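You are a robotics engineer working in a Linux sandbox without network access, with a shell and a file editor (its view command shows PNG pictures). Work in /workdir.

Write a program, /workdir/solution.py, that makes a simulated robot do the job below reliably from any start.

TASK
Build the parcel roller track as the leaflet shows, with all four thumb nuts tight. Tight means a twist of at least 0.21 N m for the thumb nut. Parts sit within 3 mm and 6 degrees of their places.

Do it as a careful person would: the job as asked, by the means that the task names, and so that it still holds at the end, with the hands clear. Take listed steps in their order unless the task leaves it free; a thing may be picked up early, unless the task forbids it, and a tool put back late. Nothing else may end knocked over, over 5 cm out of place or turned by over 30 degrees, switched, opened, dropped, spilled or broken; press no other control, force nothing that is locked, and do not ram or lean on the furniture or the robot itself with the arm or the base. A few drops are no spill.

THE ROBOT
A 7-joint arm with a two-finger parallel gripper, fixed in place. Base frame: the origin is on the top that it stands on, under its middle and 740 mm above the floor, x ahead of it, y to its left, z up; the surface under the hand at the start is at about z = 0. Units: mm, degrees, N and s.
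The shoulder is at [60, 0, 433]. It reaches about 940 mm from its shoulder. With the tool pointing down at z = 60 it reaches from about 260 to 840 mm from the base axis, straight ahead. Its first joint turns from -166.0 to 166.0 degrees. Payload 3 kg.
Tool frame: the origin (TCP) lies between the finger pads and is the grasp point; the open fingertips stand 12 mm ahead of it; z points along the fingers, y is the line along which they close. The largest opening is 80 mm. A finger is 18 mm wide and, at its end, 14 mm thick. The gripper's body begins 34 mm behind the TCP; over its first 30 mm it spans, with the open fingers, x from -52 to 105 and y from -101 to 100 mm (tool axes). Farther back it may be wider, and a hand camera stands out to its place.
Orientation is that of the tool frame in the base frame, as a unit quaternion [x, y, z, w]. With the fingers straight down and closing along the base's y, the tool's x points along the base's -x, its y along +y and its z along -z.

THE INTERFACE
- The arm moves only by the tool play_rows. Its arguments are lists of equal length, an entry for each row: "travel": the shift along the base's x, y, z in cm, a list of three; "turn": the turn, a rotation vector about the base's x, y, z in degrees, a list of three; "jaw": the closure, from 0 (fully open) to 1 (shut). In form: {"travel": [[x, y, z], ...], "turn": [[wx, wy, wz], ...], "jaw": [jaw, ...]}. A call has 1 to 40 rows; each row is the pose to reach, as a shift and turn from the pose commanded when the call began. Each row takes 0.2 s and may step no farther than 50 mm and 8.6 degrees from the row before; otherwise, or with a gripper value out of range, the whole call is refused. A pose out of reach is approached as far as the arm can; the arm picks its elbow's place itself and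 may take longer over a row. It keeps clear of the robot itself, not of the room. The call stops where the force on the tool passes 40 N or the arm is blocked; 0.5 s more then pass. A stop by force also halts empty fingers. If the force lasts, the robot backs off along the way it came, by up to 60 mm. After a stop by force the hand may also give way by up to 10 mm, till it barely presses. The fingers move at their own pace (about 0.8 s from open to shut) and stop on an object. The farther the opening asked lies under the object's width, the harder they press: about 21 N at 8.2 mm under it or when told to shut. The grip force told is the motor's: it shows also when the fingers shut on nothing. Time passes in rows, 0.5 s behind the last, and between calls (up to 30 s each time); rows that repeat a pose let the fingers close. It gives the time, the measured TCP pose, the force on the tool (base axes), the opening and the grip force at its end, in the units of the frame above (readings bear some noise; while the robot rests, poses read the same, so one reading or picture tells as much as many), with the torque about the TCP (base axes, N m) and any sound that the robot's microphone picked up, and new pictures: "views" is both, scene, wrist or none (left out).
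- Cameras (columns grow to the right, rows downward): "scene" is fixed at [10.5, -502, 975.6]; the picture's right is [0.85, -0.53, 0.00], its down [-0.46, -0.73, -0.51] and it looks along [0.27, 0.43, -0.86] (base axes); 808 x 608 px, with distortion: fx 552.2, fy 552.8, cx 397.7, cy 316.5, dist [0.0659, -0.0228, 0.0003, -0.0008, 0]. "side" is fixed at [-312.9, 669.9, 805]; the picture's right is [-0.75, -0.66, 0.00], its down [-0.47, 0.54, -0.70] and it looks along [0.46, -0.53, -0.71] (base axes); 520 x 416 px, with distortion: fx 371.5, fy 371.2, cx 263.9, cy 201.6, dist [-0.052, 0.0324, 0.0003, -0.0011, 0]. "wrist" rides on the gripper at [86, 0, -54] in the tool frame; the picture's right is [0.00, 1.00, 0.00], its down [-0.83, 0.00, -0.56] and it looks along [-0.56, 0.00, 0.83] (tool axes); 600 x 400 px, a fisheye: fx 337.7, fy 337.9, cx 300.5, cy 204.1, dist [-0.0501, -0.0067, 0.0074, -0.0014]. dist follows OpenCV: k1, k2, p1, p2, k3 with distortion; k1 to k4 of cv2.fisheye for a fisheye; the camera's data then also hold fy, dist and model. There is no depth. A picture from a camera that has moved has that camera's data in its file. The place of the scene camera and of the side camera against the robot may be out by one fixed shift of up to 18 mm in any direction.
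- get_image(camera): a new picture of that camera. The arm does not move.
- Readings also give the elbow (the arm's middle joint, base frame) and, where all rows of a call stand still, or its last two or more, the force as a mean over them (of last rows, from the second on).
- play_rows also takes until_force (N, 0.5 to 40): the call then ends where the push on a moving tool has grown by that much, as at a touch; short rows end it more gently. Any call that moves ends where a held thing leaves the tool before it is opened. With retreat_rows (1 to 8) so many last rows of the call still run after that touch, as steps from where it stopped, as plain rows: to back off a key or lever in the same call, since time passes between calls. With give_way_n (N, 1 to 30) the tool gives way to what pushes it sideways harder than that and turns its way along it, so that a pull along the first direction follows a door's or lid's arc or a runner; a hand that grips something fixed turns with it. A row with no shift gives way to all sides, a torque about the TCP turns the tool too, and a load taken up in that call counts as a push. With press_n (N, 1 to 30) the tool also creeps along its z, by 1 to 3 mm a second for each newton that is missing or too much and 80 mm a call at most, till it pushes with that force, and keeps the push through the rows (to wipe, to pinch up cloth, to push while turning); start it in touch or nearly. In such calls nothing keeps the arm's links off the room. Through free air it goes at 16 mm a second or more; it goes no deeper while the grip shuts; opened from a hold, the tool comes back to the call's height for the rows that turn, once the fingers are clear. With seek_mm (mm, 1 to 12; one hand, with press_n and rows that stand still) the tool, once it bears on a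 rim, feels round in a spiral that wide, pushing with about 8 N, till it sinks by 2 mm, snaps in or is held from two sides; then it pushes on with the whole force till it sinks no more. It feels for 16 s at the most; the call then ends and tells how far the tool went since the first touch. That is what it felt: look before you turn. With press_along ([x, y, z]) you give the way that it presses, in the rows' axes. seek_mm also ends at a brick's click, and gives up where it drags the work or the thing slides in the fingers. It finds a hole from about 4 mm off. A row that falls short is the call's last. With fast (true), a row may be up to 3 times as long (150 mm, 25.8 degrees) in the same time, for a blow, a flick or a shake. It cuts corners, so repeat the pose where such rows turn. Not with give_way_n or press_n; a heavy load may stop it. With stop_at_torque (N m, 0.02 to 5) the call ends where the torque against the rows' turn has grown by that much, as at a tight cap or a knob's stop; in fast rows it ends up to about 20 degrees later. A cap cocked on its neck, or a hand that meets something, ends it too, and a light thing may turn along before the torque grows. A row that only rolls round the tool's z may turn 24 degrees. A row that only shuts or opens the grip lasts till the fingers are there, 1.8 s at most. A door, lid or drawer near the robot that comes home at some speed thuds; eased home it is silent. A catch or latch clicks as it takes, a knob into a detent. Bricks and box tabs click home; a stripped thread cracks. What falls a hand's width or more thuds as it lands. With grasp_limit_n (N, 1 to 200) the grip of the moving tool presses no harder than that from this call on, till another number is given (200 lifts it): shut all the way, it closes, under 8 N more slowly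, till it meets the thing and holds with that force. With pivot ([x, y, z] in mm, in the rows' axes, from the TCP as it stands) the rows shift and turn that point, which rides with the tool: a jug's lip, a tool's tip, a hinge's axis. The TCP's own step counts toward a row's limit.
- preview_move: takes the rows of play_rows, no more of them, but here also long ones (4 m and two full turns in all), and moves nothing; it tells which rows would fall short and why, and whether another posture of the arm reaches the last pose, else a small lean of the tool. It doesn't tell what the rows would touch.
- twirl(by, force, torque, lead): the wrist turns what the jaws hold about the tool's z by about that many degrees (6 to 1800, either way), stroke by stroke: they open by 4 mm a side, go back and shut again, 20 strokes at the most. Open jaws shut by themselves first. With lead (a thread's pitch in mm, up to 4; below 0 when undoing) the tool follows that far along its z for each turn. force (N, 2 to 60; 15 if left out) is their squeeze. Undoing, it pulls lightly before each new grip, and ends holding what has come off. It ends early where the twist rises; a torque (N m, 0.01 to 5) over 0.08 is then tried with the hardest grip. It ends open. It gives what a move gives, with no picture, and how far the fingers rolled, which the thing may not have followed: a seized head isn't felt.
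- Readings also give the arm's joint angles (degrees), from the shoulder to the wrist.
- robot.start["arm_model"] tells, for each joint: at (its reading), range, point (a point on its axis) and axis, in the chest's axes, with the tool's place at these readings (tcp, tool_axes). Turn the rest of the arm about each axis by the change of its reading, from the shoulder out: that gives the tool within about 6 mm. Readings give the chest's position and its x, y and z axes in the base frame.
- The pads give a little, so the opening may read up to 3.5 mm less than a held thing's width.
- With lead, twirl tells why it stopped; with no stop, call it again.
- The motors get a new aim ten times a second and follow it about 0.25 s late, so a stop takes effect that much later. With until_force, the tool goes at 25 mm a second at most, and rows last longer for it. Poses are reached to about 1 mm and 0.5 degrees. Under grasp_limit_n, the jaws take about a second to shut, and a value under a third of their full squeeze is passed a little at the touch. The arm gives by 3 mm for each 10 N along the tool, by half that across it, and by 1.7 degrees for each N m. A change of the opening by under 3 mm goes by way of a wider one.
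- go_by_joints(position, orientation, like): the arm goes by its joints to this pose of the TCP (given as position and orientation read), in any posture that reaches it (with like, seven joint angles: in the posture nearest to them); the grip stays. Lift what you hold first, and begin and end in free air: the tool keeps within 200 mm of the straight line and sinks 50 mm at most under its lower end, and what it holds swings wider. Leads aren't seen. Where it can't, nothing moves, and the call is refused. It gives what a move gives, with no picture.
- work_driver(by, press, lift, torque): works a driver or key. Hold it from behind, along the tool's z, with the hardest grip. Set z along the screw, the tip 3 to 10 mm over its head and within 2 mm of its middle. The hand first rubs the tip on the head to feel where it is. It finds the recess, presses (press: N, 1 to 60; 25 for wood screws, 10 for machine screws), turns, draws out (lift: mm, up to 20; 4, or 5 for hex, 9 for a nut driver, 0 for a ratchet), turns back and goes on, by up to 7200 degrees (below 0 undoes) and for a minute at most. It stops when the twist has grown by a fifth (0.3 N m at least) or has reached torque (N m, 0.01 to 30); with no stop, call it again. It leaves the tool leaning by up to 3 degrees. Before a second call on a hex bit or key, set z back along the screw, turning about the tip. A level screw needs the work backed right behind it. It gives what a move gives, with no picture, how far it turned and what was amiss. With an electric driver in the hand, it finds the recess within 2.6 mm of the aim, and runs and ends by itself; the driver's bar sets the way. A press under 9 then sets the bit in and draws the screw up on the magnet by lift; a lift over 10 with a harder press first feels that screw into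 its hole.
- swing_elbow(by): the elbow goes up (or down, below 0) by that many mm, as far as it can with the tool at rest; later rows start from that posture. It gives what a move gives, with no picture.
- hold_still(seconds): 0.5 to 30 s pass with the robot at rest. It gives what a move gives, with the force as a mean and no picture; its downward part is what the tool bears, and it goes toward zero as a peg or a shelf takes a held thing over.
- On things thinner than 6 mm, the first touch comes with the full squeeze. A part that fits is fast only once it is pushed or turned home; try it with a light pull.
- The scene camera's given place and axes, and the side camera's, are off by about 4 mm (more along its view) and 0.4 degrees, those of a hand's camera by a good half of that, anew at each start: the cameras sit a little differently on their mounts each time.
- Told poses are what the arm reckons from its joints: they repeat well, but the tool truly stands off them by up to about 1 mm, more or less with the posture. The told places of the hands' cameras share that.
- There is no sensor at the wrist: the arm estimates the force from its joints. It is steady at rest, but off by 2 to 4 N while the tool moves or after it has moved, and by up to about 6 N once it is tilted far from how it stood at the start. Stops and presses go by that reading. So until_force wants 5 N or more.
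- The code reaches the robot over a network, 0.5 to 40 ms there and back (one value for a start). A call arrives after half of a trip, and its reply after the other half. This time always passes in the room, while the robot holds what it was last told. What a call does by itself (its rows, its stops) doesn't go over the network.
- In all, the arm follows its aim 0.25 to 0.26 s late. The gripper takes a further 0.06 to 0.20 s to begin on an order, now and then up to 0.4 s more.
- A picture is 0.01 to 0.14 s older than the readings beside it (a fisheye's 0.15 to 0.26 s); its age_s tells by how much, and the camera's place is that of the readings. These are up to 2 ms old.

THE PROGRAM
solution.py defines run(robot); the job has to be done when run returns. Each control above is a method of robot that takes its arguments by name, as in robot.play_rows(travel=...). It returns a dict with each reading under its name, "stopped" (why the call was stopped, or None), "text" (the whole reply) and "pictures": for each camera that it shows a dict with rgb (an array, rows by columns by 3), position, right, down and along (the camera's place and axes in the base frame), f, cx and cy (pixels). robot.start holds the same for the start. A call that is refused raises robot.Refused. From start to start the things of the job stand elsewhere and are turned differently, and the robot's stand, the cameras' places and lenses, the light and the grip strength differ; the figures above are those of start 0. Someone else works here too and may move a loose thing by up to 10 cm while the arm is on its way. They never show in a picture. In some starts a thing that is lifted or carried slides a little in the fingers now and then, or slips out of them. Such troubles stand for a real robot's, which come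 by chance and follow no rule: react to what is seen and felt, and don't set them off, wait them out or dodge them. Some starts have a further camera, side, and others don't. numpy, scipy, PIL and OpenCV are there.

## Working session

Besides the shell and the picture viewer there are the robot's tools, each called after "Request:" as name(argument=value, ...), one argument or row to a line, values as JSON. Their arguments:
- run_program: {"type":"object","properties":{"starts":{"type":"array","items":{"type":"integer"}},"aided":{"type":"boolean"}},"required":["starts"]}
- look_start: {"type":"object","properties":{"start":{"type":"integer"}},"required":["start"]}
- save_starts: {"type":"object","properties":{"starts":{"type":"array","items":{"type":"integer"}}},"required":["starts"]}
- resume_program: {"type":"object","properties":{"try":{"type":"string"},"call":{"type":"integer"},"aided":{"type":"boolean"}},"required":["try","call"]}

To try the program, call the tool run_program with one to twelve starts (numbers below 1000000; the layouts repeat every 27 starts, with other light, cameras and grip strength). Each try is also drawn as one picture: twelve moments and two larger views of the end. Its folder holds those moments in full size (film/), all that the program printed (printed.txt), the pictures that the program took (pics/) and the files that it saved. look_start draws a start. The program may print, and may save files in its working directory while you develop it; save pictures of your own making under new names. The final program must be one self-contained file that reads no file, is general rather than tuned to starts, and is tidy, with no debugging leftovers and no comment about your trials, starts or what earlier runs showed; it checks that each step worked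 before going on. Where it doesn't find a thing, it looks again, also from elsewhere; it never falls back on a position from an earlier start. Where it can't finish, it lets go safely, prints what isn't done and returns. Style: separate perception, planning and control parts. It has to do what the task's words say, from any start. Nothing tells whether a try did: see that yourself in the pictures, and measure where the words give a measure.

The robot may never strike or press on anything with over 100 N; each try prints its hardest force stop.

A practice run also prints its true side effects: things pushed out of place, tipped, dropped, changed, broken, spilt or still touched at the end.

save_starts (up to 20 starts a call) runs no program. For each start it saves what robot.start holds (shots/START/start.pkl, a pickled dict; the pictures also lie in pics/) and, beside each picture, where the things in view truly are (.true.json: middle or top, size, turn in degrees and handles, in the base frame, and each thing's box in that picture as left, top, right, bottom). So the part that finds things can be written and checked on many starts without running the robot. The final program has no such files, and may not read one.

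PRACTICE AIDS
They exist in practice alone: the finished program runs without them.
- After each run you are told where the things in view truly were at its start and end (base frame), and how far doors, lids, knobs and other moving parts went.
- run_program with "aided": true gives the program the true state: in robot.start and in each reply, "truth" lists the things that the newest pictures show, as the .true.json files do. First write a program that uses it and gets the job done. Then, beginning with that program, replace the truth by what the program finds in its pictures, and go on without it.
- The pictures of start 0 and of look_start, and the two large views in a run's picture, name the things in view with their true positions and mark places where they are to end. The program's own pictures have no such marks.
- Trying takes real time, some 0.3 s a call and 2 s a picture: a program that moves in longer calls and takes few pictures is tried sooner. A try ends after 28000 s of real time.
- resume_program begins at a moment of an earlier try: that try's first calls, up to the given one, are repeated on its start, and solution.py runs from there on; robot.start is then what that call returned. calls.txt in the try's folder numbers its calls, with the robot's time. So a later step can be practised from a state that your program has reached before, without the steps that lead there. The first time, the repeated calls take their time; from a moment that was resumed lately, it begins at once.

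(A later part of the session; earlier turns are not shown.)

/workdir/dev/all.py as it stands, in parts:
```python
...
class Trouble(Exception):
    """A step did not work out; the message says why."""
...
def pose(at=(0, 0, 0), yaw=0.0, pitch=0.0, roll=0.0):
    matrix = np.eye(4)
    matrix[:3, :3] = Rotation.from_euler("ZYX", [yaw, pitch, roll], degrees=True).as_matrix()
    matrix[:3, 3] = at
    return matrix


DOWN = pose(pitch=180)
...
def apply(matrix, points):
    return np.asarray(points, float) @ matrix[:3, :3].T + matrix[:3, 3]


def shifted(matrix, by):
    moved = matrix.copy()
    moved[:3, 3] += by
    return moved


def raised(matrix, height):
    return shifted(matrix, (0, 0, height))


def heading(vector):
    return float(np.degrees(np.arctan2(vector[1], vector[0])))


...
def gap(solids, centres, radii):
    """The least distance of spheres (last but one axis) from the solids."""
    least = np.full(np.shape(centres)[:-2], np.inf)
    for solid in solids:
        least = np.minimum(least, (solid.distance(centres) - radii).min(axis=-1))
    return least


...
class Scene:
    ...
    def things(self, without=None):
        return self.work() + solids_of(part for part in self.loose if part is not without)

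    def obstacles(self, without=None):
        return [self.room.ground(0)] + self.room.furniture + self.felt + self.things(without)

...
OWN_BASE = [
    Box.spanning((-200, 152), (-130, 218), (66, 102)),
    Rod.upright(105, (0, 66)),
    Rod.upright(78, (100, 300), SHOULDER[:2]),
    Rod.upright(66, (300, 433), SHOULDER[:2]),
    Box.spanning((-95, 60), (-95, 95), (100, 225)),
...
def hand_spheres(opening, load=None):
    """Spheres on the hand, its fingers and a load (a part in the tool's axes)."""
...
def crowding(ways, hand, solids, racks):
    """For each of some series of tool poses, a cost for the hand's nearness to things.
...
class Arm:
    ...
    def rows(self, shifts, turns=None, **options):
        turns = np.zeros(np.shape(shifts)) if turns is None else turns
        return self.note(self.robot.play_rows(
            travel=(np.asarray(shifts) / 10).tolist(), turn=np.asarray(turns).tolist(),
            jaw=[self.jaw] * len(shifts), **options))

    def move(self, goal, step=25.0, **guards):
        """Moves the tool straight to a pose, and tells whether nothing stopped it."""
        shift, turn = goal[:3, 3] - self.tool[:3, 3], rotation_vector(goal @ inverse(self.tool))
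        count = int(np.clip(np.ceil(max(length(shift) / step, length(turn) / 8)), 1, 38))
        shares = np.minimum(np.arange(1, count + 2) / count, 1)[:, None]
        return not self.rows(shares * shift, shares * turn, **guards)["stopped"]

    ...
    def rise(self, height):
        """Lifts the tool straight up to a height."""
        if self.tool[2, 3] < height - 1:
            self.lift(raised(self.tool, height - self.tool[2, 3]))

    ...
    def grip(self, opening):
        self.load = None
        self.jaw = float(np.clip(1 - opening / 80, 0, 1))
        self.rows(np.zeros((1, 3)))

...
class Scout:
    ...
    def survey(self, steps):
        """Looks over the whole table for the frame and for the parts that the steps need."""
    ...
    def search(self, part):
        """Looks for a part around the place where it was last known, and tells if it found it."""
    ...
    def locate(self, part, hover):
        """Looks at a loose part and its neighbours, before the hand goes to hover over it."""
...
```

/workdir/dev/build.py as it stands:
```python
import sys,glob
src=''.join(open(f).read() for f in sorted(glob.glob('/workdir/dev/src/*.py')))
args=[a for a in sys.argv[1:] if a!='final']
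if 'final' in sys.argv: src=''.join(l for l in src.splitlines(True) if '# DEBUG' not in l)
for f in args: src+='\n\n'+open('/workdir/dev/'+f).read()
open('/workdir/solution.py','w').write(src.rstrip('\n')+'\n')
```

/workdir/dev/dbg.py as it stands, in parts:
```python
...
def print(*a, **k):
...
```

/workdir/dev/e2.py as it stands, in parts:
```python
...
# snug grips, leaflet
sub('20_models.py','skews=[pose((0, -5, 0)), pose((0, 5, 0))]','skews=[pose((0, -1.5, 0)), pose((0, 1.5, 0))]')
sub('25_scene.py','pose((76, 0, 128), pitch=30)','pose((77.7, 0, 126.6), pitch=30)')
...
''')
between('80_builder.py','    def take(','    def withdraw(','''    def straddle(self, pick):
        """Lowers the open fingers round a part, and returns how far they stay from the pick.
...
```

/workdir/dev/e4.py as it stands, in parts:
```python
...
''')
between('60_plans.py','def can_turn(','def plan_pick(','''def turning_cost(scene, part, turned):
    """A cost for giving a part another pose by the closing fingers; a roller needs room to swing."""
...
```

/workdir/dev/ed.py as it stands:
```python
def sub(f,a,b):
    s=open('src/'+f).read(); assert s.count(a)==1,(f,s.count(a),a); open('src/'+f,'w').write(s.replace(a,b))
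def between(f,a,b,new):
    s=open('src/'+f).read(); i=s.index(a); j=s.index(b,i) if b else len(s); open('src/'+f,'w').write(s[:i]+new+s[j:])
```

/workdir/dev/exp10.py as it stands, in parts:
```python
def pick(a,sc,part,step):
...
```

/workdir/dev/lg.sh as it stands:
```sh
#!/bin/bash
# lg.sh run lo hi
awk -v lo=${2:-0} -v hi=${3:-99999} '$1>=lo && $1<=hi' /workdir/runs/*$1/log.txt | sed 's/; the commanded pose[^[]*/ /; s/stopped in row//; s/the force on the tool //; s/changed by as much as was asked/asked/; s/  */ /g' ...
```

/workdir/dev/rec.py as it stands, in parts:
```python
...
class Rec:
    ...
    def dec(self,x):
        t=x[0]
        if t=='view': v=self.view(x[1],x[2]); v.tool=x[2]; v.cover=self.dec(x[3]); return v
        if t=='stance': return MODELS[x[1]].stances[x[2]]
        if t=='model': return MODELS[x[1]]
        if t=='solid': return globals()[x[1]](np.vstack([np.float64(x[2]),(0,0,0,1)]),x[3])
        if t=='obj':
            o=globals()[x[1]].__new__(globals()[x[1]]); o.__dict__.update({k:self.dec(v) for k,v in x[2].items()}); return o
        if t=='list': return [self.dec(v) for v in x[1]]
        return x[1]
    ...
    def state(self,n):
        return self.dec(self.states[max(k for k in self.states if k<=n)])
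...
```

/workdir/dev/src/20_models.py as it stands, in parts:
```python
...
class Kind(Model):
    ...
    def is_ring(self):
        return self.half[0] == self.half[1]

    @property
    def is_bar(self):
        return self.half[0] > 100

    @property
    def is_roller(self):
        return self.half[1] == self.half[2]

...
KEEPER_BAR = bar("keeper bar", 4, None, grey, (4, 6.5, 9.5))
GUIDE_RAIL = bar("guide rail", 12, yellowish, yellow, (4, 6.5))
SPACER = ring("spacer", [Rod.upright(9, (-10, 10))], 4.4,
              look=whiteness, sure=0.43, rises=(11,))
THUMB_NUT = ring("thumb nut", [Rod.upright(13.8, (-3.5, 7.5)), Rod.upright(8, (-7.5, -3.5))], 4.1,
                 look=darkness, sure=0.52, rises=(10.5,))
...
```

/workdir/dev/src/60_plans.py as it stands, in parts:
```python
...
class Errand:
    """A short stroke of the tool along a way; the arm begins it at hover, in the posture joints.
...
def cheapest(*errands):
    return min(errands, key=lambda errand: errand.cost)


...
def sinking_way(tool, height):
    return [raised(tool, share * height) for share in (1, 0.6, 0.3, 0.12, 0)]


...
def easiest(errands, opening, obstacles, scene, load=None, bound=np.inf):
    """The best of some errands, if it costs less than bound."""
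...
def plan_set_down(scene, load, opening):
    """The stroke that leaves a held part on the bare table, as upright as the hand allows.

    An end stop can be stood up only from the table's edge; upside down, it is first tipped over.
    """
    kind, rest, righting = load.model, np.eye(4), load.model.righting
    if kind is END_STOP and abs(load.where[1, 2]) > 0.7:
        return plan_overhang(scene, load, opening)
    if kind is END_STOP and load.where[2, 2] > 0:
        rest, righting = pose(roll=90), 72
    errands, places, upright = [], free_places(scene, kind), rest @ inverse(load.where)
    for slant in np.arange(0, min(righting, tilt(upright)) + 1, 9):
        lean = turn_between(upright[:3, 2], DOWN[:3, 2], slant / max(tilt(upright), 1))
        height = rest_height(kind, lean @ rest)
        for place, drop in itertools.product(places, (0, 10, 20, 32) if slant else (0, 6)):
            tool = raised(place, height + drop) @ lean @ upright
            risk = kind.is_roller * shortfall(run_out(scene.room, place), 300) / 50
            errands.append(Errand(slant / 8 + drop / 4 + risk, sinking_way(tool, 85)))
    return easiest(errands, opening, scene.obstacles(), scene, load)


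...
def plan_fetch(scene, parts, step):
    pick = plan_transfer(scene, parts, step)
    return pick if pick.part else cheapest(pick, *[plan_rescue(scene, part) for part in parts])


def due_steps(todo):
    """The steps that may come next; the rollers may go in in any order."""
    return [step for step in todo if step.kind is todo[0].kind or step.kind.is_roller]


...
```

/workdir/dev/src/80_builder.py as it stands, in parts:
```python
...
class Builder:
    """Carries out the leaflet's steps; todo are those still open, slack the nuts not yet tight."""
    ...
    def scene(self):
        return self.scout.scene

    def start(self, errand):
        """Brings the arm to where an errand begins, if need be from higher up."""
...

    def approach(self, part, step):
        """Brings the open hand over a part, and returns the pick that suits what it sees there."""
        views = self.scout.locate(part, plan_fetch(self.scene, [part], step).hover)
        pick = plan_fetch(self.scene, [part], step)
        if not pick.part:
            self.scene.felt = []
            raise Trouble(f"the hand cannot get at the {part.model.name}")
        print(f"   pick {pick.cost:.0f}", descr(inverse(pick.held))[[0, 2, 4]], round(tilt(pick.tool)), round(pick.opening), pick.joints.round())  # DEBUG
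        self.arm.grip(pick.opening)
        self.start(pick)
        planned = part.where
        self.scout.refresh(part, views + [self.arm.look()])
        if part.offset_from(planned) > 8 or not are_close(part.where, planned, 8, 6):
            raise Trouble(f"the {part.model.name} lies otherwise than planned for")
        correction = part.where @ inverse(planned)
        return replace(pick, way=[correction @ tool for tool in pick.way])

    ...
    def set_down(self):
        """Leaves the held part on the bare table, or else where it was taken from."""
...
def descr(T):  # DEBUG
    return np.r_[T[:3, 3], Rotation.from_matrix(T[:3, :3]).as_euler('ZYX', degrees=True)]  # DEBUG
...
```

```bash
cd /workdir/dev; cat > e1.py <<'E'
from ed import *
sub('20_models.py','return self.half[0] == self.half[1]\n\n    @property\n    def is_bar(self):\n        return self.half[0] > 100\n\n    @property\n    def is_roller(self):\n        return self.half[1] == self.half[2]',
 'return bool(self.half[0] == self.half[1])\n\n    @property\n    def is_bar(self):\n        return bool(self.half[0] > 100)\n\n    @property\n    def is_roller(self):\n        return bool(self.half[1] == self.half[2])')
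sub('60_plans.py','(0, 10, 20, 32) if slant else (0, 6)','(0, 10, 20, 32) if slant else (0, 4, 9)')
sub('60_plans.py','def due_steps(todo):','''def plan_drag(scene, part):
    """The stroke by which the shut fingers draw a crowded bar, at or beside a part, aside."""
    best = Errand()
    for flat in scene.loose:
        kind, (centres, radii), errands = flat.model, flat.spheres, []
        if not kind.is_bar or abs(flat.where[2, 2]) < 0.97 or gap(flat.solids, *part.spheres) > 16:
            continue
        others = scene.room.furniture + OWN_BASE + scene.things(flat)
        for by, slide, yaw in itertools.product(range(-33, 34, 6), kind.slides, range(0, 360, 90)):
            level = pose(apply(flat.where, (slide, 0, 0)), heading(flat.where[:3, 0]))
            touch = level @ pose((0, 8 * np.sign(by), kind.half[2] + 12), yaw) @ DOWN
            shift = by * level[:3, 1]
            room = min(gap(others, centres + shift, radii), 26)
            if room > gap(others, centres, radii) + 6:
                way = sinking_way(touch, 60) + [shifted(touch, shift)]
                errands.append(Errand(26 - room + abs(by) / 3 + abs(slide) / 8, way, part=flat))
        best = cheapest(best, easiest(errands, 0, scene.obstacles(flat), scene))
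    return best


def due_steps(todo):''')
sub('80_builder.py','''        pick = plan_fetch(self.scene, [part], step)
        if not pick.part:
''','''        pick = plan_fetch(self.scene, [part], step)
        if (self.scene.felt or not pick.part) and self.make_room(part):
            raise Trouble(f"the fingers had no room at the {part.model.name}")
        if not pick.part:
''')
sub('80_builder.py','''    def approach(self, part, step):''','''    def make_room(self, part):
        """Draws a crowded bar aside under the fingertips, and tells whether there was one."""
        arm, errand = self.arm, plan_drag(self.scene, part)
        if not errand.part:
            return False
        *above, touch, end = errand.way
        shift = end[:3, 3] - touch[:3, 3]
        print("   drag", errand.part.model.name, descr(errand.part.where), shift, round(errand.cost))  # DEBUG
        arm.grip(0)
        self.start(errand)
        arm.move(above[0])
        arm.move(raised(touch, -6), 4, until_force=6)
        arm.rows(np.linspace(0, 1, 12)[:, None] * shift, press_n=10)
        print("   dragged", (arm.tool - end)[:3, 3], arm.last["ft_force"])  # DEBUG
        arm.rise(above[0][2, 3])
        self.scene.felt = []
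        self.scene.loose.remove(errand.part)
        self.scout.search(errand.part)
        return True

    def approach(self, part, step):''')
E
python3 e1.py; cat > tgt3.py <<'E'
def _build(self):
    print("## t0", _tm.strftime("%H:%M:%S"))
    self.scout.survey(self.todo)
    sc = self.scene
    for kind in (SPACER, THUMB_NUT):
        p = [p for p in sc.loose if p.model is kind][0]; sc.loose.remove(p); print("## search", kind.name, self.scout.search(p))
    which = int(abs(self.arm.robot.start["position"][0]) * 10) % 2
    kind = (KEEPER_BAR, GUIDE_RAIL)[which]
    a, b = [p for p in sc.loose if p.model is kind]
    self.scout.locate(a, None); self.scout.locate(b, None)
    # test only: draw a towards b
    d = (b.where - a.where)[:3, 3]; y = a.where[:3, 1] * np.sign(a.where[:3, 1] @ d) * (1, 1, 0); by = d @ y - 21
    errs = []
    for slide, yaw in itertools.product(kind.slides, range(0, 360, 90)):
        level = pose(apply(a.where, (slide, 0, 0)), heading(a.where[:3, 0]))
        touch = shifted(level @ pose((0, 0, kind.half[2] + 12), yaw) @ DOWN, -8 * y)
        errs.append(Errand(abs(slide) / 8, sinking_way(touch, 60) + [shifted(touch, by * y)], part=a))
    e = easiest(errs, 0, sc.obstacles(a), sc)
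    pd = plan_drag; globals()['plan_drag'] = lambda *_: e
    print("## crowd", kind.name, by, self.make_room(a))
    globals()['plan_drag'] = pd
    print("## now", [descr(p.where) for p in sc.loose if p.model is kind])
    self.todo = [s for s in self.todo if s.kind is kind][:1]
    class Done(BaseException): pass
    def deliver(step):
        print("## picked"); self.todo = []; self.set_down(); raise Trouble("test over")
    self.deliver = deliver
    _old_build(self)
    print("## t1", _tm.strftime("%H:%M:%S"))


_old_build = Builder.build
Builder.build = _build
E
cat > t102.py <<'E'
from rec import *
import time
r=Rec('047_start88')
sc,todo,slack,load,j=r.state(393)
for p in sc.loose:
    if p.model.is_bar:
        t=time.time(); e=plan_drag(sc,p); print(p.model.name, descr(p.where), e.cost, e.part and descr(e.part.where), e.part and (e.way[-1]-e.way[-2])[:3,3], time.time()-t)
E
python3 build.py; OMP_NUM_THREADS=1 python3 t102.py; python3 build.py dbg.py tgt3.py
```

```text
guide rail [ 368.95 -176.35   25.87   -0.07    0.05    0.  ] inf None None 0.8900861740112305
guide rail [ 365.4  -225.4    26.39    0.18    0.28    0.  ] inf None None 0.9051804542541504
keeper bar [ 370.97 -134.47   21.75    0.05   -0.75    0.  ] 18.03338040644384 [ 370.97 -134.47   21.75    0.05   -0.75    0.  ] [ 0.01 -9.    0.  ] 2.0568037033081055
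keeper bar [ 369.91 -110.49   19.26    0.75   -0.09    0.  ] 18.03338040644384 [ 370.97 -134.47   21.75    0.05   -0.75    0.  ] [ 0.01 -9.    0.  ] 1.9676625728607178
```

```bash
cd /workdir/dev; cat > t103.py <<'E'
from rec import *
r=Rec('047_start88')
scene,todo,slack,load,j=r.state(393)
flat=scene.loose[-1]; kind=flat.model
for by in (9,15,21):
  for slide in (0,-65,65,100):
    out=[]
    for yaw in range(0,360,90):
            level = pose(apply(flat.where, (slide, 0, 0)), heading(flat.where[:3, 0]))
            touch = level @ pose((0, 8 * np.sign(by), kind.half[2] + 12), yaw) @ DOWN
            shift = by * level[:3, 1]
            way = sinking_way(touch, 60) + [shifted(touch, shift)]
            c=crowding([way],hand_spheres(0),scene.obstacles(flat),scene.racks)[0]
            out.append((round(c,1),round(easiest([Errand(0,way)],0,scene.obstacles(flat),scene).cost,1)))
    print(by,slide,out)
E
OMP_NUM_THREADS=1 python3 t103.py | sed 's/np.float64//g'
```

```text
9 0 [((inf), inf), ((inf), inf), ((inf), inf), ((inf), inf)]
9 -65 [((inf), inf), ((0.0), (2.8)), ((inf), inf), ((inf), inf)]
9 65 [((0.0), (0.4)), ((2.7), (3.2)), ((2.2), (2.9)), ((2.7), (3.2))]
9 100 [((0.0), (0.4)), ((inf), inf), ((2.5), (2.9)), ((inf), inf)]
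15 0 [((inf), inf), ((inf), inf), ((inf), inf), ((inf), inf)]
15 -65 [((inf), inf), ((0.0), (2.9)), ((inf), inf), ((inf), inf)]
15 65 [((0.0), (0.4)), ((13.5), (13.9)), ((23.9), (24.4)), ((13.5), (13.9))]
15 100 [((0.0), (0.4)), ((inf), inf), ((inf), inf), ((inf), inf)]
21 0 [((inf), inf), ((inf), inf), ((inf), inf), ((inf), inf)]
21 -65 [((inf), inf), ((0.0), (2.9)), ((inf), inf), ((inf), inf)]
21 65 [((0.0), (0.4)), ((inf), inf), ((inf), inf), ((inf), inf)]
21 100 [((0.7), (1.1)), ((inf), inf), ((inf), inf), ((inf), inf)]
```

```bash
cd /workdir/dev; cat > e1.py <<'E'
from ed import *
sub('60_plans.py','radii), 26)','radii), 23)')
sub('60_plans.py','''                way = sinking_way(touch, 60) + [shifted(touch, shift)]
                errands.append(Errand(26 - room + abs(by) / 3 + abs(slide) / 8, way, part=flat))
''','''                cost = 2 * (23 - room) + abs(by) / 3 + abs(slide) / 16
                way = sinking_way(touch, 60) + [shifted(touch, shift)]
                errands.append(Errand(cost, way, part=flat))
''')
E
python3 e1.py; python3 build.py; OMP_NUM_THREADS=1 python3 t102.py; python3 build.py dbg.py tgt3.py
```

```text
guide rail [ 368.95 -176.35   25.87   -0.07    0.05    0.  ] inf None None 1.0227341651916504
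guide rail [ 365.4  -225.4    26.39    0.18    0.28    0.  ] inf None None 1.0026912689208984
keeper bar [ 370.97 -134.47   21.75    0.05   -0.75    0.  ] 25.413494773314934 [ 369.91 -110.49   19.26    0.75   -0.09    0.  ] [-0.2 15.   0. ] 2.1296403408050537
keeper bar [ 369.91 -110.49   19.26    0.75   -0.09    0.  ] 25.413494773314934 [ 369.91 -110.49   19.26    0.75   -0.09    0.  ] [-0.2 15.   0. ] 2.0908496379852295
```

```bash
cd /workdir/dev; cat > e1.py <<'E'
from ed import *
between('60_plans.py','def plan_drag(scene, part):','def due_steps(todo):','''def plan_drag(scene, part):
    """The stroke by which the shut fingers draw a crowded bar, at or beside a part, aside."""
    best = Errand()
    for flat in scene.loose:
        kind, (centres, radii), errands = flat.model, flat.spheres, []
        if not kind.is_bar or abs(flat.where[2, 2]) < 0.97 or gap(flat.solids, *part.spheres) > 16:
            continue
        others = scene.room.furniture + OWN_BASE + scene.things(flat)
        crowded = gap(others, centres[4:-4], radii[0])
        for by, slide, yaw in itertools.product(range(-33, 34, 6), kind.slides, range(0, 360, 90)):
            level = pose(apply(flat.where, (slide, 0, 0)), heading(flat.where[:3, 0]))
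            shift = by * level[:3, 1]
            room = min(gap(others, centres[4:-4] + shift, radii[0]), 23)
            if room > crowded + 6 and gap(others, centres + shift, radii) > min(crowded, 3):
                touch = level @ pose((0, 8 * np.sign(by), kind.half[2] + 12), yaw) @ DOWN
                cost = 2 * (23 - room) + abs(by) / 3 + abs(slide) / 16
                way = sinking_way(touch, 60) + [shifted(touch, shift)]
                errands.append(Errand(cost, way, part=flat))
        best = cheapest(best, easiest(errands, 0, scene.obstacles(flat), scene))
    return best


''')
E
python3 e1.py; python3 build.py; OMP_NUM_THREADS=1 python3 t102.py; python3 build.py dbg.py tgt3.py
```

```text
guide rail [ 368.95 -176.35   25.87   -0.07    0.05    0.  ] inf None None 0.5141093730926514
guide rail [ 365.4  -225.4    26.39    0.18    0.28    0.  ] inf None None 0.4481208324432373
keeper bar [ 370.97 -134.47   21.75    0.05   -0.75    0.  ] 10.646082578428631 [ 369.91 -110.49   19.26    0.75   -0.09    0.  ] [-0.27 21.    0.  ] 1.3550095558166504
keeper bar [ 369.91 -110.49   19.26    0.75   -0.09    0.  ] 10.646082578428631 [ 369.91 -110.49   19.26    0.75   -0.09    0.  ] [-0.27 21.    0.  ] 1.371948003768921
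```

Request:
run_program(
  starts=[88,104,113,95],
  aided=true,
)

```text
start 88: the program ran to its end; ended at 331 s after 162 calls; force stops 0; side effects: none; picture: runs/048_start88/film.png
truly, at the start (base frame, mm): track frame middle [308.0, 139.0, 45.0], turned -94.0 degrees; steel roller middle [227.0, 458.0, 23.0], turned 98.0 degrees; steel roller middle [85.0, 321.0, 15.0], turned -13.0 degrees; steel roller middle [289.0, 664.0, 15.0], turned -120.0 degrees; steel roller middle [578.0, 586.0, 15.0], turned 117.0 degrees; brake roller middle [460.0, 450.0, 23.0], turned 0.0 degrees; steel roller middle [410.0, 450.0, 23.0], turned 0.0 degrees; brake roller middle [626.0, 487.0, 15.0], turned -115.0 degrees; end stop middle [335.0, 590.0, 33.0], turned -90.0 degrees; keeper bar middle [370.0, -92.0, 20.0], turned 0.0 degrees; guide rail middle [370.0, -176.0, 24.0], turned 0.0 degrees; keeper bar middle [370.0, -134.0, 20.0], turned 0.0 degrees; guide rail middle [367.0, -225.0, 24.0], turned 0.0 degrees; spacer middle [384.0, -288.0, 18.0], turned 103.0 degrees; spacer middle [155.0, -418.0, 10.0], turned 16.0 degrees; spacer middle [369.0, -377.0, 10.0], turned -114.0 degrees
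truly, at the end (base frame, mm): track frame middle [308.0, 139.0, 45.0], turned -94.0 degrees; steel roller middle [227.0, 458.0, 23.0], turned 98.0 degrees; steel roller middle [85.0, 321.0, 15.0], turned -13.0 degrees; steel roller middle [289.0, 664.0, 15.0], turned -120.0 degrees; steel roller middle [578.0, 586.0, 15.0], turned 117.0 degrees; brake roller middle [460.0, 450.0, 23.0], turned 0.0 degrees; steel roller middle [410.0, 450.0, 23.0], turned 0.0 degrees; brake roller middle [626.0, 487.0, 15.0], turned -115.0 degrees; end stop middle [335.0, 590.0, 33.0], turned -90.0 degrees; keeper bar middle [77.0, 495.0, 2.0], turned 45.0 degrees; guide rail middle [370.0, -176.0, 24.0], turned 0.0 degrees; keeper bar middle [371.0, -129.0, 20.0], turned 1.0 degrees; guide rail middle [367.0, -225.0, 24.0], turned 0.0 degrees; spacer middle [384.0, -288.0, 18.0], turned 103.0 degrees; spacer middle [155.0, -418.0, 10.0], turned 16.0 degrees; spacer middle [369.0, -377.0, 10.0], turned -114.0 degrees
0 ## t0 08:38:07
42 ## search spacer True
46 ## search thumb nut True
75 ## crowd keeper bar 20.970801965192848 True
75 ## now [array([371.4, -92.4,  20.1,  -0. ,  -0.1,  -0. ]), array([ 371.3, -114.8,   18.8,    1.7,    0.1,    0. ])]
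99 Setback: something was in the way of the fingers at the keeper bar.
120 Setback: the fingers had no room at the keeper bar.
143 ## picked
162 Setback: test over.
162 ## t1 08:46:18
162 The roller track is built and its four nuts are tight.
162 ## robot 331 s, real 492 s, cpu 90 s

start 104: the program ran to its end; ended at 262 s after 126 calls; force stops 0; side effects: none; picture: runs/048_start104/film.png
truly, at the start (base frame, mm): track frame middle [302.0, 268.0, 45.0], turned -88.0 degrees; steel roller middle [-12.0, 644.0, 15.0], turned -33.0 degrees; steel roller middle [109.0, 540.0, 15.0], turned 18.0 degrees; steel roller middle [260.0, 600.0, 23.0], turned 0.0 degrees; steel roller middle [310.0, 600.0, 23.0], turned 0.0 degrees; brake roller middle [410.0, 600.0, 23.0], turned 0.0 degrees; steel roller middle [360.0, 600.0, 23.0], turned 0.0 degrees; brake roller middle [547.0, 594.0, 19.0], turned -86.0 degrees; end stop middle [285.0, 740.0, 33.0], turned -90.0 degrees; keeper bar middle [320.0, 58.0, 20.0], turned 0.0 degrees; guide rail middle [319.0, -27.0, 24.0], turned 0.0 degrees; keeper bar middle [320.0, 16.0, 20.0], turned 0.0 degrees; guide rail middle [362.0, -140.0, 14.0], turned -178.0 degrees; spacer middle [216.0, -221.0, 8.0], turned -7.0 degrees; spacer middle [273.0, -248.0, 10.0], turned 166.0 degrees; spacer middle [339.0, -270.0, 10.0], turned -61.0 degrees
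truly, at the end (base frame, mm): track frame middle [302.0, 268.0, 45.0], turned -88.0 degrees; steel roller middle [-12.0, 644.0, 15.0], turned -33.0 degrees; steel roller middle [109.0, 540.0, 15.0], turned 18.0 degrees; steel roller middle [260.0, 600.0, 23.0], turned 0.0 degrees; steel roller middle [310.0, 600.0, 23.0], turned 0.0 degrees; brake roller middle [410.0, 600.0, 23.0], turned 0.0 degrees; steel roller middle [360.0, 600.0, 23.0], turned 0.0 degrees; brake roller middle [547.0, 594.0, 19.0], turned -86.0 degrees; end stop middle [285.0, 740.0, 33.0], turned -90.0 degrees; keeper bar middle [320.0, 58.0, 20.0], turned 0.0 degrees; guide rail middle [-55.0, 427.0, 6.0], turned -75.0 degrees; keeper bar middle [320.0, 16.0, 20.0], turned 0.0 degrees; guide rail middle [362.0, -140.0, 14.0], turned -178.0 degrees; spacer middle [216.0, -221.0, 8.0], turned -7.0 degrees; spacer middle [273.0, -248.0, 10.0], turned 166.0 degrees; spacer middle [339.0, -270.0, 10.0], turned -61.0 degrees
0 ## t0 08:38:07
47 ## search spacer True
51 ## search thumb nut True
89 ## crowd guide rail 92.13263082236796 True
89 ## now [array([ 361.3, -139.7,   14.1,    2.2,    0. ,    0. ]), array([320.1, -84.4,  19. ,  11.8,  -2.5,   0. ])]
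103 ## picked
126 Setback: test over.
126 ## t1 08:44:37
126 The roller track is built and its four nuts are tight.
126 ## robot 262 s, real 391 s, cpu 61 s

start 113: the program ran to its end; ended at 479 s after 238 calls; force stops 0; side effects: none; picture: runs/048_start113/film.png
truly, at the start (base frame, mm): track frame middle [252.0, 318.0, 45.0], turned -90.0 degrees; steel roller middle [17.0, 478.0, 15.0], turned -48.0 degrees; steel roller middle [159.0, 668.0, 22.0], turned -180.0 degrees; steel roller middle [260.0, 600.0, 23.0], turned 0.0 degrees; steel roller middle [310.0, 600.0, 23.0], turned 0.0 degrees; brake roller middle [556.0, 608.0, 15.0], turned 27.0 degrees; steel roller middle [360.0, 600.0, 23.0], turned 0.0 degrees; brake roller middle [460.0, 600.0, 23.0], turned 0.0 degrees; end stop middle [285.0, 740.0, 33.0], turned -90.0 degrees; keeper bar middle [320.0, 58.0, 20.0], turned 0.0 degrees; guide rail middle [320.0, -26.0, 24.0], turned 0.0 degrees; keeper bar middle [318.0, 16.0, 20.0], turned 2.0 degrees; guide rail middle [455.0, -72.0, 22.0], turned 0.0 degrees; spacer middle [190.0, -178.0, 18.0], turned -176.0 degrees; spacer middle [267.0, -214.0, 10.0], turned -31.0 degrees; spacer middle [490.0, -167.0, 10.0], turned 81.0 degrees
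truly, at the end (base frame, mm): track frame middle [269.0, 313.0, 45.0], turned -85.0 degrees; steel roller middle [17.0, 478.0, 15.0], turned -48.0 degrees; steel roller middle [159.0, 668.0, 22.0], turned -180.0 degrees; steel roller middle [260.0, 600.0, 23.0], turned 0.0 degrees; steel roller middle [310.0, 600.0, 23.0], turned 0.0 degrees; brake roller middle [556.0, 608.0, 15.0], turned 27.0 degrees; steel roller middle [360.0, 600.0, 23.0], turned 0.0 degrees; brake roller middle [460.0, 600.0, 23.0], turned 0.0 degrees; end stop middle [285.0, 740.0, 33.0], turned -90.0 degrees; keeper bar middle [320.0, 60.0, 20.0], turned 1.0 degrees; guide rail middle [320.0, -26.0, 24.0], turned 0.0 degrees; keeper bar middle [-105.0, 550.0, 2.0], turned -90.0 degrees; guide rail middle [455.0, -72.0, 22.0], turned 0.0 degrees; spacer middle [190.0, -178.0, 18.0], turned -176.0 degrees; spacer middle [267.0, -214.0, 10.0], turned -31.0 degrees; spacer middle [490.0, -167.0, 10.0], turned 81.0 degrees
0 ## t0 08:38:07
45 ## search spacer True
50 ## search thumb nut True
91 ## crowd keeper bar 19.55750952429733 True
91 ## now [array([320.7,  57.7,  18.8,  -0.2,   0.1,   0. ]), array([261.3,  30.5,  18.7,   3.7,   0. ,   0. ])]
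131 Setback: the keeper bar lies otherwise than planned for.
159 Setback: something was in the way of the fingers at the keeper bar.
191 Setback: the fingers had no room at the keeper bar.
213 ## picked
214 Setback: there is no free way for the arm.
214 ## t1 08:47:33
238 The roller track is built and its four nuts are tight.
238 ## robot 479 s, real 614 s, cpu 92 s

start 95: the program ran to its end; ended at 346 s after 179 calls; force stops 0; side effects: none; picture: runs/048_start95/film.png
truly, at the start (base frame, mm): track frame middle [346.0, 317.0, 45.0], turned -89.0 degrees; steel roller middle [75.0, 623.0, 15.0], turned 78.0 degrees; steel roller middle [148.0, 754.0, 15.0], turned 163.0 degrees; steel roller middle [17.0, 349.0, 15.0], turned -82.0 degrees; steel roller middle [360.0, 600.0, 23.0], turned 0.0 degrees; brake roller middle [460.0, 600.0, 23.0], turned 0.0 degrees; steel roller middle [410.0, 600.0, 23.0], turned 0.0 degrees; brake roller middle [578.0, 661.0, 15.0], turned 60.0 degrees; end stop middle [335.0, 740.0, 33.0], turned -90.0 degrees; keeper bar middle [370.0, 58.0, 20.0], turned 0.0 degrees; guide rail middle [370.0, -26.0, 24.0], turned 0.0 degrees; keeper bar middle [370.0, 16.0, 20.0], turned 0.0 degrees; guide rail middle [371.0, -65.0, 24.0], turned 0.0 degrees; spacer middle [334.0, -156.0, 18.0], turned -120.0 degrees; spacer middle [194.0, -157.0, 10.0], turned 23.0 degrees; spacer middle [274.0, -255.0, 10.0], turned -156.0 degrees
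truly, at the end (base frame, mm): track frame middle [346.0, 317.0, 45.0], turned -89.0 degrees; steel roller middle [75.0, 623.0, 15.0], turned 78.0 degrees; steel roller middle [148.0, 754.0, 15.0], turned 163.0 degrees; steel roller middle [17.0, 349.0, 15.0], turned -82.0 degrees; steel roller middle [360.0, 600.0, 23.0], turned 0.0 degrees; brake roller middle [460.0, 600.0, 23.0], turned 0.0 degrees; steel roller middle [410.0, 600.0, 23.0], turned 0.0 degrees; brake roller middle [578.0, 661.0, 15.0], turned 60.0 degrees; end stop middle [335.0, 740.0, 33.0], turned -90.0 degrees; keeper bar middle [-56.0, 598.0, 2.0], turned 90.0 degrees; guide rail middle [370.0, -26.0, 24.0], turned 0.0 degrees; keeper bar middle [371.0, 24.0, 20.0], turned 2.0 degrees; guide rail middle [371.0, -65.0, 24.0], turned 0.0 degrees; spacer middle [334.0, -156.0, 18.0], turned -120.0 degrees; spacer middle [194.0, -157.0, 10.0], turned 23.0 degrees; spacer middle [274.0, -255.0, 10.0], turned -156.0 degrees
0 ## t0 08:38:07
45 ## search spacer True
50 ## search thumb nut True
86 ## crowd keeper bar 21.734157225171018 True
86 ## now [array([369.7,  57.9,  20.3,  -0. ,  -0.1,  -0. ]), array([369.7,  37.4,  19.5,   3.7,  -0. ,   0. ])]
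108 Setback: something was in the way of the fingers at the keeper bar.
138 Setback: the fingers had no room at the keeper bar.
159 ## picked
179 Setback: test over.
179 ## t1 08:45:54
179 The roller track is built and its four nuts are tight.
179 ## robot 346 s, real 467 s, cpu 61 s
```

```bash
cd /workdir/dev; for s in 113 95; do ./lg.sh 048_start$s 60 240 150 | grep -v "frame \|miss \|stop:"; echo; done
```

```text
 60 130 see [318.2 16.4 21.6 2. 0.6 -0. ] [0.5 0.4 1.4] 0.55 0.54 0
 70 149 see [320.7 57.7 18.8 -0.2 0.1 0. ] [ 0.5 -0.7 1.1] 0.6 0.62 0
 70 149 drag keeper bar [316.2 16.8 21.5 3.1 -1.6 -0. ] [-1.1 19.5 0. ] 3
 77 165 dragged [-0. -1.6 -1.3] [-0.9, -4.6, 10.7]
 91 193 search [(array([261.3, 30.5, 18.7, 3.7, 0. , 0. ]), 0.56)]
 91 193 ## crowd keeper bar 19.55750952429733 True
 91 193 ## now [array([320.7, 57.7, 18.8, -0.2, 0.1, 0. ]), array([261.3, 30.5, 18.7, 3.7, 0. , 0. ])]
 91 193 stud 120 [ -7. 15. 20. 164. -62. 6. -16.]
 121 248 relocate [269. 313.6 0. -85.4 -0. -0. ]
 121 248 keeper bar [ 0. -78. 42.]
 125 260 see [307.9 32.1 17.6 4.1 -0.9 -0. ] [46.6 1.6 -1.1] 0.5 0.49 0
 125 260 pick 20 [-0. 4. 0.] 1 25 [ -8. 23. -0. 156. -128. -0. -65.]
 131 272 see [316.7 33.8 19.9 3.7 -0.2 0. ] [8.8 1.7 2.3] 0.64 0.71 0
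 131 272 Setback: the keeper bar lies otherwise than planned for.
 133 274 keeper bar [ 0. -78. 42.]
 144 296 see [320.7 60.8 18.2 1.5 0.5 0. ] [ 0.2 0.9 -0.6] 0.68 0.76 0
 144 296 pick 23 [-0. 4. 0.] 0 25 [ 32. 22. -1. 158. 103. 1. -72.]
 149 306 see [320.8 60.5 18.9 1.4 -0. 0. ] [ 0.1 -0.3 0.7] 0.7 0.75 0
 159 319 Setback: something was in the way of the fingers at the keeper bar.
 161 322 keeper bar [ 0. -78. 42.]
 170 340 see [320.6 60.3 18.3 1.4 -0. 0. ] [-0.2 -0.2 -0.6] 0.68 0.77 0
 170 340 drag keeper bar [317.3 33.3 19.9 3.5 -0.5 0. ] [ 0.9 -15. 0. ] 15
 178 360 dragged [-0.7 1.7 0.1] [-0.6, 4.1, 12.0]
 191 383 search [(array([317.8, 19.1, 19.1, 2.1, 0.1, 0. ]), 0.57)]
 191 383 Setback: the fingers had no room at the keeper bar.
 192 386 keeper bar [ 0. -78. 42.]
 201 405 see [316.7 18.7 18. 1.9 -0.1 -0. ] [-1.1 -0.4 -1.1] 0.6 0.62 0
 201 405 pick 6 [-0. 4. 0.] 0 25 [ 22. 23. 0. 157. 115. -0. -95.]
 206 414 see [317.2 18.9 19. 1.9 -0.2 -0. ] [0.5 0.2 1. ] 0.59 0.62 0
 210 420 gap 18.3
 213 424 ## picked
 213 424 set down [-105.5 549.1 14.9] 0
 214 430 Setback: there is no free way for the arm.
 214 430 ## t1 08:47:33
 214 430 set down [-105.5 550.3 14.9] 0
 238 479 search [(array([-105.5, 549.4, 1.8, 90.2, -0.1, 0. ]), 0.55)]
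 238 479 The roller track is built and its four nuts are tight.
 238 479 ## robot 479 s, real 614 s, cpu 92 s

 68 136 see [369.7 57.9 20.3 -0. -0.1 -0. ] [-0.2 0.2 0.3] 0.63 0.61 0
 68 136 drag keeper bar [369.8 15.2 18.9 0.1 -0.3 -0. ] [-0.1 21.7 0. ] 2
 75 153 dragged [ 1.3 -1.2 1.3] [-1.3, -5.0, 11.4]
 86 171 search [(array([369.7, 37.4, 19.5, 3.7, -0. , 0. ]), 0.56)]
 86 171 ## crowd keeper bar 21.734157225171018 True
 86 171 ## now [array([369.7, 57.9, 20.3, -0. , -0.1, -0. ]), array([369.7, 37.4, 19.5, 3.7, -0. , 0. ])]
 86 171 keeper bar [ 0. -78. 42.]
 95 193 see [370.7 37.6 18.8 3.5 -0.3 0. ] [ 1. 0.3 -0.7] 0.61 0.59 0
 95 193 pick 20 [-0. 4. 0.] 0 25 [ 7. 20. 0. 166. 1. -7. -178.]
 98 199 see [370.8 37.4 19.6 3.5 -0.2 0. ] [ 0.1 -0.3 0.8] 0.64 0.69 0
 108 212 Setback: something was in the way of the fingers at the keeper bar.
 110 214 keeper bar [ 0. -78. 42.]
 121 237 see [370.5 37.2 19.9 3.6 0. 0. ] [-0.3 -0.2 0.3] 0.59 0.65 0
 121 237 drag keeper bar [370.5 37.2 19.9 3.6 0. 0. ] [ 0.9 -15. 0. ] 17
 127 254 dragged [0.9 1.7 0.2] [-0.2, 4.3, 8.7]
 138 272 search [(array([371.5, 23.9, 19.5, 1.9, 0.1, 0. ]), 0.59)]
 138 272 Setback: the fingers had no room at the keeper bar.
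 139 275 keeper bar [ 0. -78. 42.]
 148 294 see [369. 61.6 19.2 2.1 0.2 -0. ] [-0.8 0.2 -1. ] 0.64 0.72 0
 148 294 pick 5 [-0. 4. 0.] 0 25 [ 11. 20. 0. 166. 1. -6. 8.]
 152 302 see [369. 61.6 19.4 2.1 0.1 -0. ] [0. 0. 0.2] 0.67 0.76 0
 156 308 gap 18.3
 159 313 ## picked
 159 313 set down [-54.5 598.1 14.7] 0
 179 346 search [(array([-56.3, 597.5, 1.4, 90.4, -0.1, -0. ]), 0.48)]
 179 346 Setback: test over.
 179 346 ## t1 08:45:54
 179 346 The roller track is built and its four nuts are tight.
 179 346 ## robot 346 s, real 467 s, cpu 61 s
```

```bash
cd /workdir/dev; python3 build.py final; awk 'length>100 {print FILENAME": "FNR": "$0}' ../solution.py; wc -l ../solution.py; python3 -m pyflakes ../solution.py 2>&1 | head; python3 build.py dbg.py
```

```text
../solution.py: 1059:     chart = Chart(raised(area, np.mean(stance.heights) + depth), half, np.clip(reach / 35, 1.5, 3.5))
../solution.py: 1207:     lines, merits, ends = np.array([[(-300, y, 0), (300, y, 0)] for y in range(-200, 200, 2)]), [], []
../solution.py: 1266:     has_its_look = ramp(likeness(part, views, cover), *((0.1, 0.3) if kind.is_ring else (0.35, 0.6)))
2683 ../solution.py
python3.13: No module named pyflakes
```

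Request:
run_program(
  starts=[166,173,174,182],
)

```text
start 166: the program ran to its end; ended at 1980 s after 1176 calls; force stops 1, the hardest at 40 N; side effects: none; picture: runs/049_start166/film.png
truly, at the start (base frame, mm): track frame middle [323.0, 265.0, 45.0], turned -88.0 degrees; steel roller middle [210.0, 550.0, 23.0], turned 0.0 degrees; steel roller middle [260.0, 550.0, 23.0], turned 0.0 degrees; steel roller middle [310.0, 550.0, 23.0], turned 0.0 degrees; steel roller middle [40.0, 582.0, 15.0], turned -52.0 degrees; brake roller middle [596.0, 611.0, 15.0], turned 41.0 degrees; steel roller middle [424.0, 646.0, 15.0], turned 81.0 degrees; brake roller middle [400.0, 756.0, 15.0], turned -62.0 degrees; end stop middle [335.0, 690.0, 33.0], turned -90.0 degrees; keeper bar middle [370.0, 8.0, 20.0], turned 0.0 degrees; guide rail middle [370.0, -76.0, 24.0], turned 0.0 degrees; keeper bar middle [370.0, -34.0, 20.0], turned 0.0 degrees; guide rail middle [368.0, -116.0, 24.0], turned 0.0 degrees; spacer middle [309.0, -274.0, 10.0], turned 2.0 degrees; spacer middle [480.0, -190.0, 10.0], turned -157.0 degrees; spacer middle [375.0, -212.0, 18.0], turned -10.0 degrees
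truly, at the end (base frame, mm): track frame middle [322.0, 263.0, 45.0], turned -89.0 degrees; steel roller middle [320.0, 361.0, 34.0], turned -89.0 degrees; steel roller middle [322.0, 278.0, 34.0], turned -89.0 degrees; steel roller middle [323.0, 193.0, 34.0], turned -89.0 degrees; steel roller middle [319.0, 403.0, 34.0], turned -89.0 degrees; brake roller middle [322.0, 235.0, 34.0], turned -89.0 degrees; steel roller middle [321.0, 319.0, 34.0], turned -89.0 degrees; brake roller middle [324.0, 151.0, 34.0], turned 91.0 degrees; end stop middle [325.0, 117.0, 55.0], turned -89.0 degrees; keeper bar middle [399.0, 264.0, 42.0], turned 91.0 degrees; guide rail middle [399.0, 265.0, 70.0], turned 91.0 degrees; keeper bar middle [243.0, 262.0, 42.0], turned -89.0 degrees; guide rail middle [243.0, 261.0, 70.0], turned 91.0 degrees; spacer middle [247.0, 89.0, 54.0], turned 132.0 degrees; spacer middle [395.0, 437.0, 54.0], turned 154.0 degrees; spacer middle [240.0, 433.0, 54.0], turned -39.0 degrees
1176 The roller track is built and its four nuts are tight.
1176 ## robot 1980 s, real 3080 s, cpu 185 s

start 173: the program ran to its end; ended at 2084 s after 1271 calls; force stops 0; side effects: none; picture: runs/049_start173/film.png
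truly, at the start (base frame, mm): track frame middle [300.0, 245.0, 45.0], turned -90.0 degrees; steel roller middle [302.0, 782.0, 15.0], turned 124.0 degrees; steel roller middle [48.0, 583.0, 15.0], turned -2.0 degrees; steel roller middle [310.0, 550.0, 23.0], turned 0.0 degrees; steel roller middle [360.0, 550.0, 23.0], turned 0.0 degrees; brake roller middle [602.0, 558.0, 15.0], turned -151.0 degrees; steel roller middle [96.0, 375.0, 15.0], turned 130.0 degrees; brake roller middle [510.0, 550.0, 23.0], turned 0.0 degrees; end stop middle [335.0, 690.0, 33.0], turned -90.0 degrees; keeper bar middle [370.0, 8.0, 20.0], turned 0.0 degrees; guide rail middle [370.0, -76.0, 24.0], turned 0.0 degrees; keeper bar middle [370.0, -34.0, 20.0], turned 0.0 degrees; guide rail middle [371.0, -119.0, 24.0], turned 1.0 degrees; spacer middle [346.0, -175.0, 18.0], turned 178.0 degrees; spacer middle [266.0, -321.0, 10.0], turned 90.0 degrees; spacer middle [392.0, -223.0, 18.0], turned -159.0 degrees
truly, at the end (base frame, mm): track frame middle [296.0, 245.0, 45.0], turned -90.0 degrees; steel roller middle [295.0, 175.0, 34.0], turned -90.0 degrees; steel roller middle [296.0, 301.0, 34.0], turned 90.0 degrees; steel roller middle [296.0, 258.0, 34.0], turned 90.0 degrees; steel roller middle [296.0, 343.0, 34.0], turned 90.0 degrees; brake roller middle [296.0, 132.0, 34.0], turned -90.0 degrees; steel roller middle [296.0, 385.0, 34.0], turned 90.0 degrees; brake roller middle [297.0, 217.0, 34.0], turned -90.0 degrees; end stop middle [296.0, 98.0, 55.0], turned -90.0 degrees; keeper bar middle [218.0, 245.0, 42.0], turned 90.0 degrees; guide rail middle [374.0, 244.0, 70.0], turned 90.0 degrees; keeper bar middle [374.0, 244.0, 42.0], turned 90.0 degrees;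 guide rail middle [218.0, 245.0, 70.0], turned 90.0 degrees; spacer middle [218.0, 73.0, 54.0], turned -12.0 degrees; spacer middle [374.0, 416.0, 54.0], turned 40.0 degrees; spacer middle [219.0, 417.0, 54.0], turned 171.0 degrees
486 Setback: the spacer was not where it had been seen.
1271 The roller track is built and its four nuts are tight.
1271 ## robot 2084 s, real 3310 s, cpu 193 s

start 174: the program ran to its end; ended at 1896 s after 1141 calls; force stops 0; side effects: none; picture: runs/049_start174/film.png
truly, at the start (base frame, mm): track frame middle [283.0, 353.0, 45.0], turned -86.0 degrees; steel roller middle [91.0, 635.0, 15.0], turned 22.0 degrees; steel roller middle [83.0, 461.0, 15.0], turned -25.0 degrees; steel roller middle [310.0, 650.0, 23.0], turned 0.0 degrees; steel roller middle [360.0, 650.0, 23.0], turned 0.0 degrees; brake roller middle [460.0, 650.0, 23.0], turned 0.0 degrees; steel roller middle [410.0, 650.0, 23.0], turned 0.0 degrees; brake roller middle [510.0, 650.0, 23.0], turned 0.0 degrees; end stop middle [335.0, 790.0, 33.0], turned -90.0 degrees; keeper bar middle [367.0, 108.0, 20.0], turned 1.0 degrees; guide rail middle [370.0, 24.0, 24.0], turned 0.0 degrees; keeper bar middle [370.0, 66.0, 20.0], turned 0.0 degrees; guide rail middle [370.0, -18.0, 24.0], turned 0.0 degrees; spacer middle [442.0, 195.0, 10.0], turned 117.0 degrees; spacer middle [582.0, -111.0, 10.0], turned -138.0 degrees; spacer middle [448.0, -89.0, 18.0], turned 78.0 degrees
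truly, at the end (base frame, mm): track frame middle [282.0, 353.0, 45.0], turned -85.0 degrees; steel roller middle [272.0, 493.0, 34.0], turned -85.0 degrees; steel roller middle [278.0, 409.0, 34.0], turned -86.0 degrees; steel roller middle [282.0, 366.0, 34.0], turned 95.0 degrees; steel roller middle [287.0, 283.0, 34.0], turned 95.0 degrees; brake roller middle [284.0, 325.0, 34.0], turned -85.0 degrees; steel roller middle [274.0, 450.0, 34.0], turned -85.0 degrees; brake roller middle [291.0, 241.0, 34.0], turned 95.0 degrees; end stop middle [293.0, 206.0, 55.0], turned 95.0 degrees; keeper bar middle [204.0, 347.0, 42.0], turned 95.0 degrees; guide rail middle [204.0, 346.0, 70.0], turned -85.0 degrees; keeper bar middle [359.0, 359.0, 42.0], turned -85.0 degrees; guide rail middle [359.0, 358.0, 70.0], turned 95.0 degrees; spacer middle [190.0, 517.0, 54.0], turned 132.0 degrees; spacer middle [374.0, 188.0, 54.0], turned 62.0 degrees; spacer middle [346.0, 531.0, 54.0], turned 32.0 degrees
1141 The roller track is built and its four nuts are tight.
1141 ## robot 1896 s, real 2936 s, cpu 186 s

start 182: the program ran to its end; ended at 2160 s after 1309 calls; force stops 1, the hardest at 40 N; side effects: none; picture: runs/049_start182/film.png
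truly, at the start (base frame, mm): track frame middle [380.0, -40.0, 45.0], turned -132.0 degrees; steel roller middle [537.0, 240.0, 23.0], turned -45.0 degrees; steel roller middle [256.0, 173.0, 15.0], turned -24.0 degrees; steel roller middle [415.0, 259.0, 15.0], turned -44.0 degrees; steel roller middle [870.0, 201.0, 15.0], turned 32.0 degrees; brake roller middle [714.0, 63.0, 23.0], turned -45.0 degrees; steel roller middle [824.0, -34.0, 15.0], turned -174.0 degrees; brake roller middle [750.0, 28.0, 23.0], turned -45.0 degrees; end stop middle [725.0, 251.0, 33.0], turned -135.0 degrees; keeper bar middle [267.0, -256.0, 20.0], turned -45.0 degrees; guide rail middle [207.0, -321.0, 24.0], turned -45.0 degrees; keeper bar middle [237.0, -285.0, 20.0], turned -46.0 degrees; guide rail middle [173.0, -353.0, 24.0], turned -47.0 degrees; spacer middle [-48.0, -247.0, 10.0], turned 89.0 degrees; spacer middle [121.0, -510.0, 10.0], turned 156.0 degrees; spacer middle [165.0, -555.0, 10.0], turned -43.0 degrees
truly, at the end (base frame, mm): track frame middle [376.0, -38.0, 45.0], turned -132.0 degrees; steel roller middle [414.0, 3.0, 34.0], turned 48.0 degrees; steel roller middle [442.0, 35.0, 34.0], turned 47.0 degrees; steel roller middle [471.0, 66.0, 34.0], turned -132.0 degrees; steel roller middle [329.0, -90.0, 34.0], turned -132.0 degrees; brake roller middle [357.0, -59.0, 34.0], turned 48.0 degrees; steel roller middle [386.0, -27.0, 34.0], turned 48.0 degrees; brake roller middle [300.0, -120.0, 34.0], turned -132.0 degrees; end stop middle [277.0, -146.0, 55.0], turned -132.0 degrees; keeper bar middle [319.0, 15.0, 42.0], turned -133.0 degrees; guide rail middle [434.0, -91.0, 70.0], turned 48.0 degrees; keeper bar middle [434.0, -90.0, 42.0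], turned 48.0 degrees; guide rail middle [318.0, 15.0, 70.0], turned -132.0 degrees; spacer middle [203.0, -112.0, 54.0], turned -78.0 degrees; spacer middle [435.0, 142.0, 54.0], turned 69.0 degrees; spacer middle [550.0, 36.0, 54.0], turned -89.0 degrees
245 Setback: the end stop slipped out of the fingers.
954 Setback: something was in the way of the fingers at the thumb nut.
1309 The roller track is built and its four nuts are tight.
1309 ## robot 2160 s, real 3363 s, cpu 217 s
```

```bash
cd /workdir/dev; for s in 166 173 174 182; do echo == $s; ./lg.sh 049_start$s 0 5000 170 | grep "strokes\|passed its limit\|Setback\|sound\|refused\|fell short\|clearing\|set down\|relocate"; done
```

```text
== 166
 227 402 stop: 1: passed its limit at 40 N (the readings are from after the stop); the c [324.6 194.4 58.9]
 735 1287 strokes 120 ...................xxxx 35.3 [ 58. 31. 6. 139. -16. 11. 18.]
 876 1504 strokes 120 ..................xxxx 35.3 [ 37. 38. 13. 122. -22. 21. -6.]
1024 1742 strokes 120 ..................xxxx 35.3 [ 65. 25. -17. 162. 128. 8. 17.]
1168 1970 strokes 120 ..................xxxx 35.3 [ 8. 25. -2. 156. -40. -1. -100.]
== 173
 486 874 Setback: the spacer was not where it had been seen.
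 751 1306 strokes 120 ..................xxxx 35.2 [ 55. 30. 9. 142. -27. 9. 0.]
 895 1529 strokes 120 ..................xxxx 35.2 [ 39. 36. 11. 128. -21. 18. 0.]
1113 1841 strokes 60 ....................................xxxx 34.8 [ 64. 24. -17. 165. 139. 10. 49.]
1260 2068 strokes 120 ..................xxxx 35.2 [ 14. 23. -5. 163. -17. -7. -25.]
== 174
 684 1185 strokes 120 ..................xxxx 35.3 [ 60. 37. 13. 125. -24. 20. -10.]
 835 1414 strokes 120 ..................xxxx 35.0 [ 43. 44. 17. 111. -26. 28. -9.]
 985 1659 strokes 120 ..................xxxx 35.2 [ 2. 26. 22. 161. -116. 10. -36.]
1133 1888 strokes 120 ..................xxxx 34.8 [ 28. 24. -1. 157. -16. -1. -16.]
== 182
 245 455 Setback: the end stop slipped out of the fingers.
 783 1372 strokes 120 ..................xx.xx 34.8 [ 13. 26. 3. 151. -20. 4. -20.]
 928 1590 strokes 120 ..................xxxx 35.5 [ -6. 33. 7. 134. -16. 13. -30.]
 949 1629 stop: 5: passed its limit at 40 N (the readings are from after the stop); the c [ 86.9 -361.6 30.8]
 954 1634 Setback: something was in the way of the fingers at the thumb nut.
1148 1915 strokes 90 ........................xx.x.xxx 34.6 [ -70. 24. 13. 163. -142. 8. -74.]
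1296 2140 strokes 120 ...................xxxx 35.1 [-41. 24. -2. 161. -11. -5. -18.]
```

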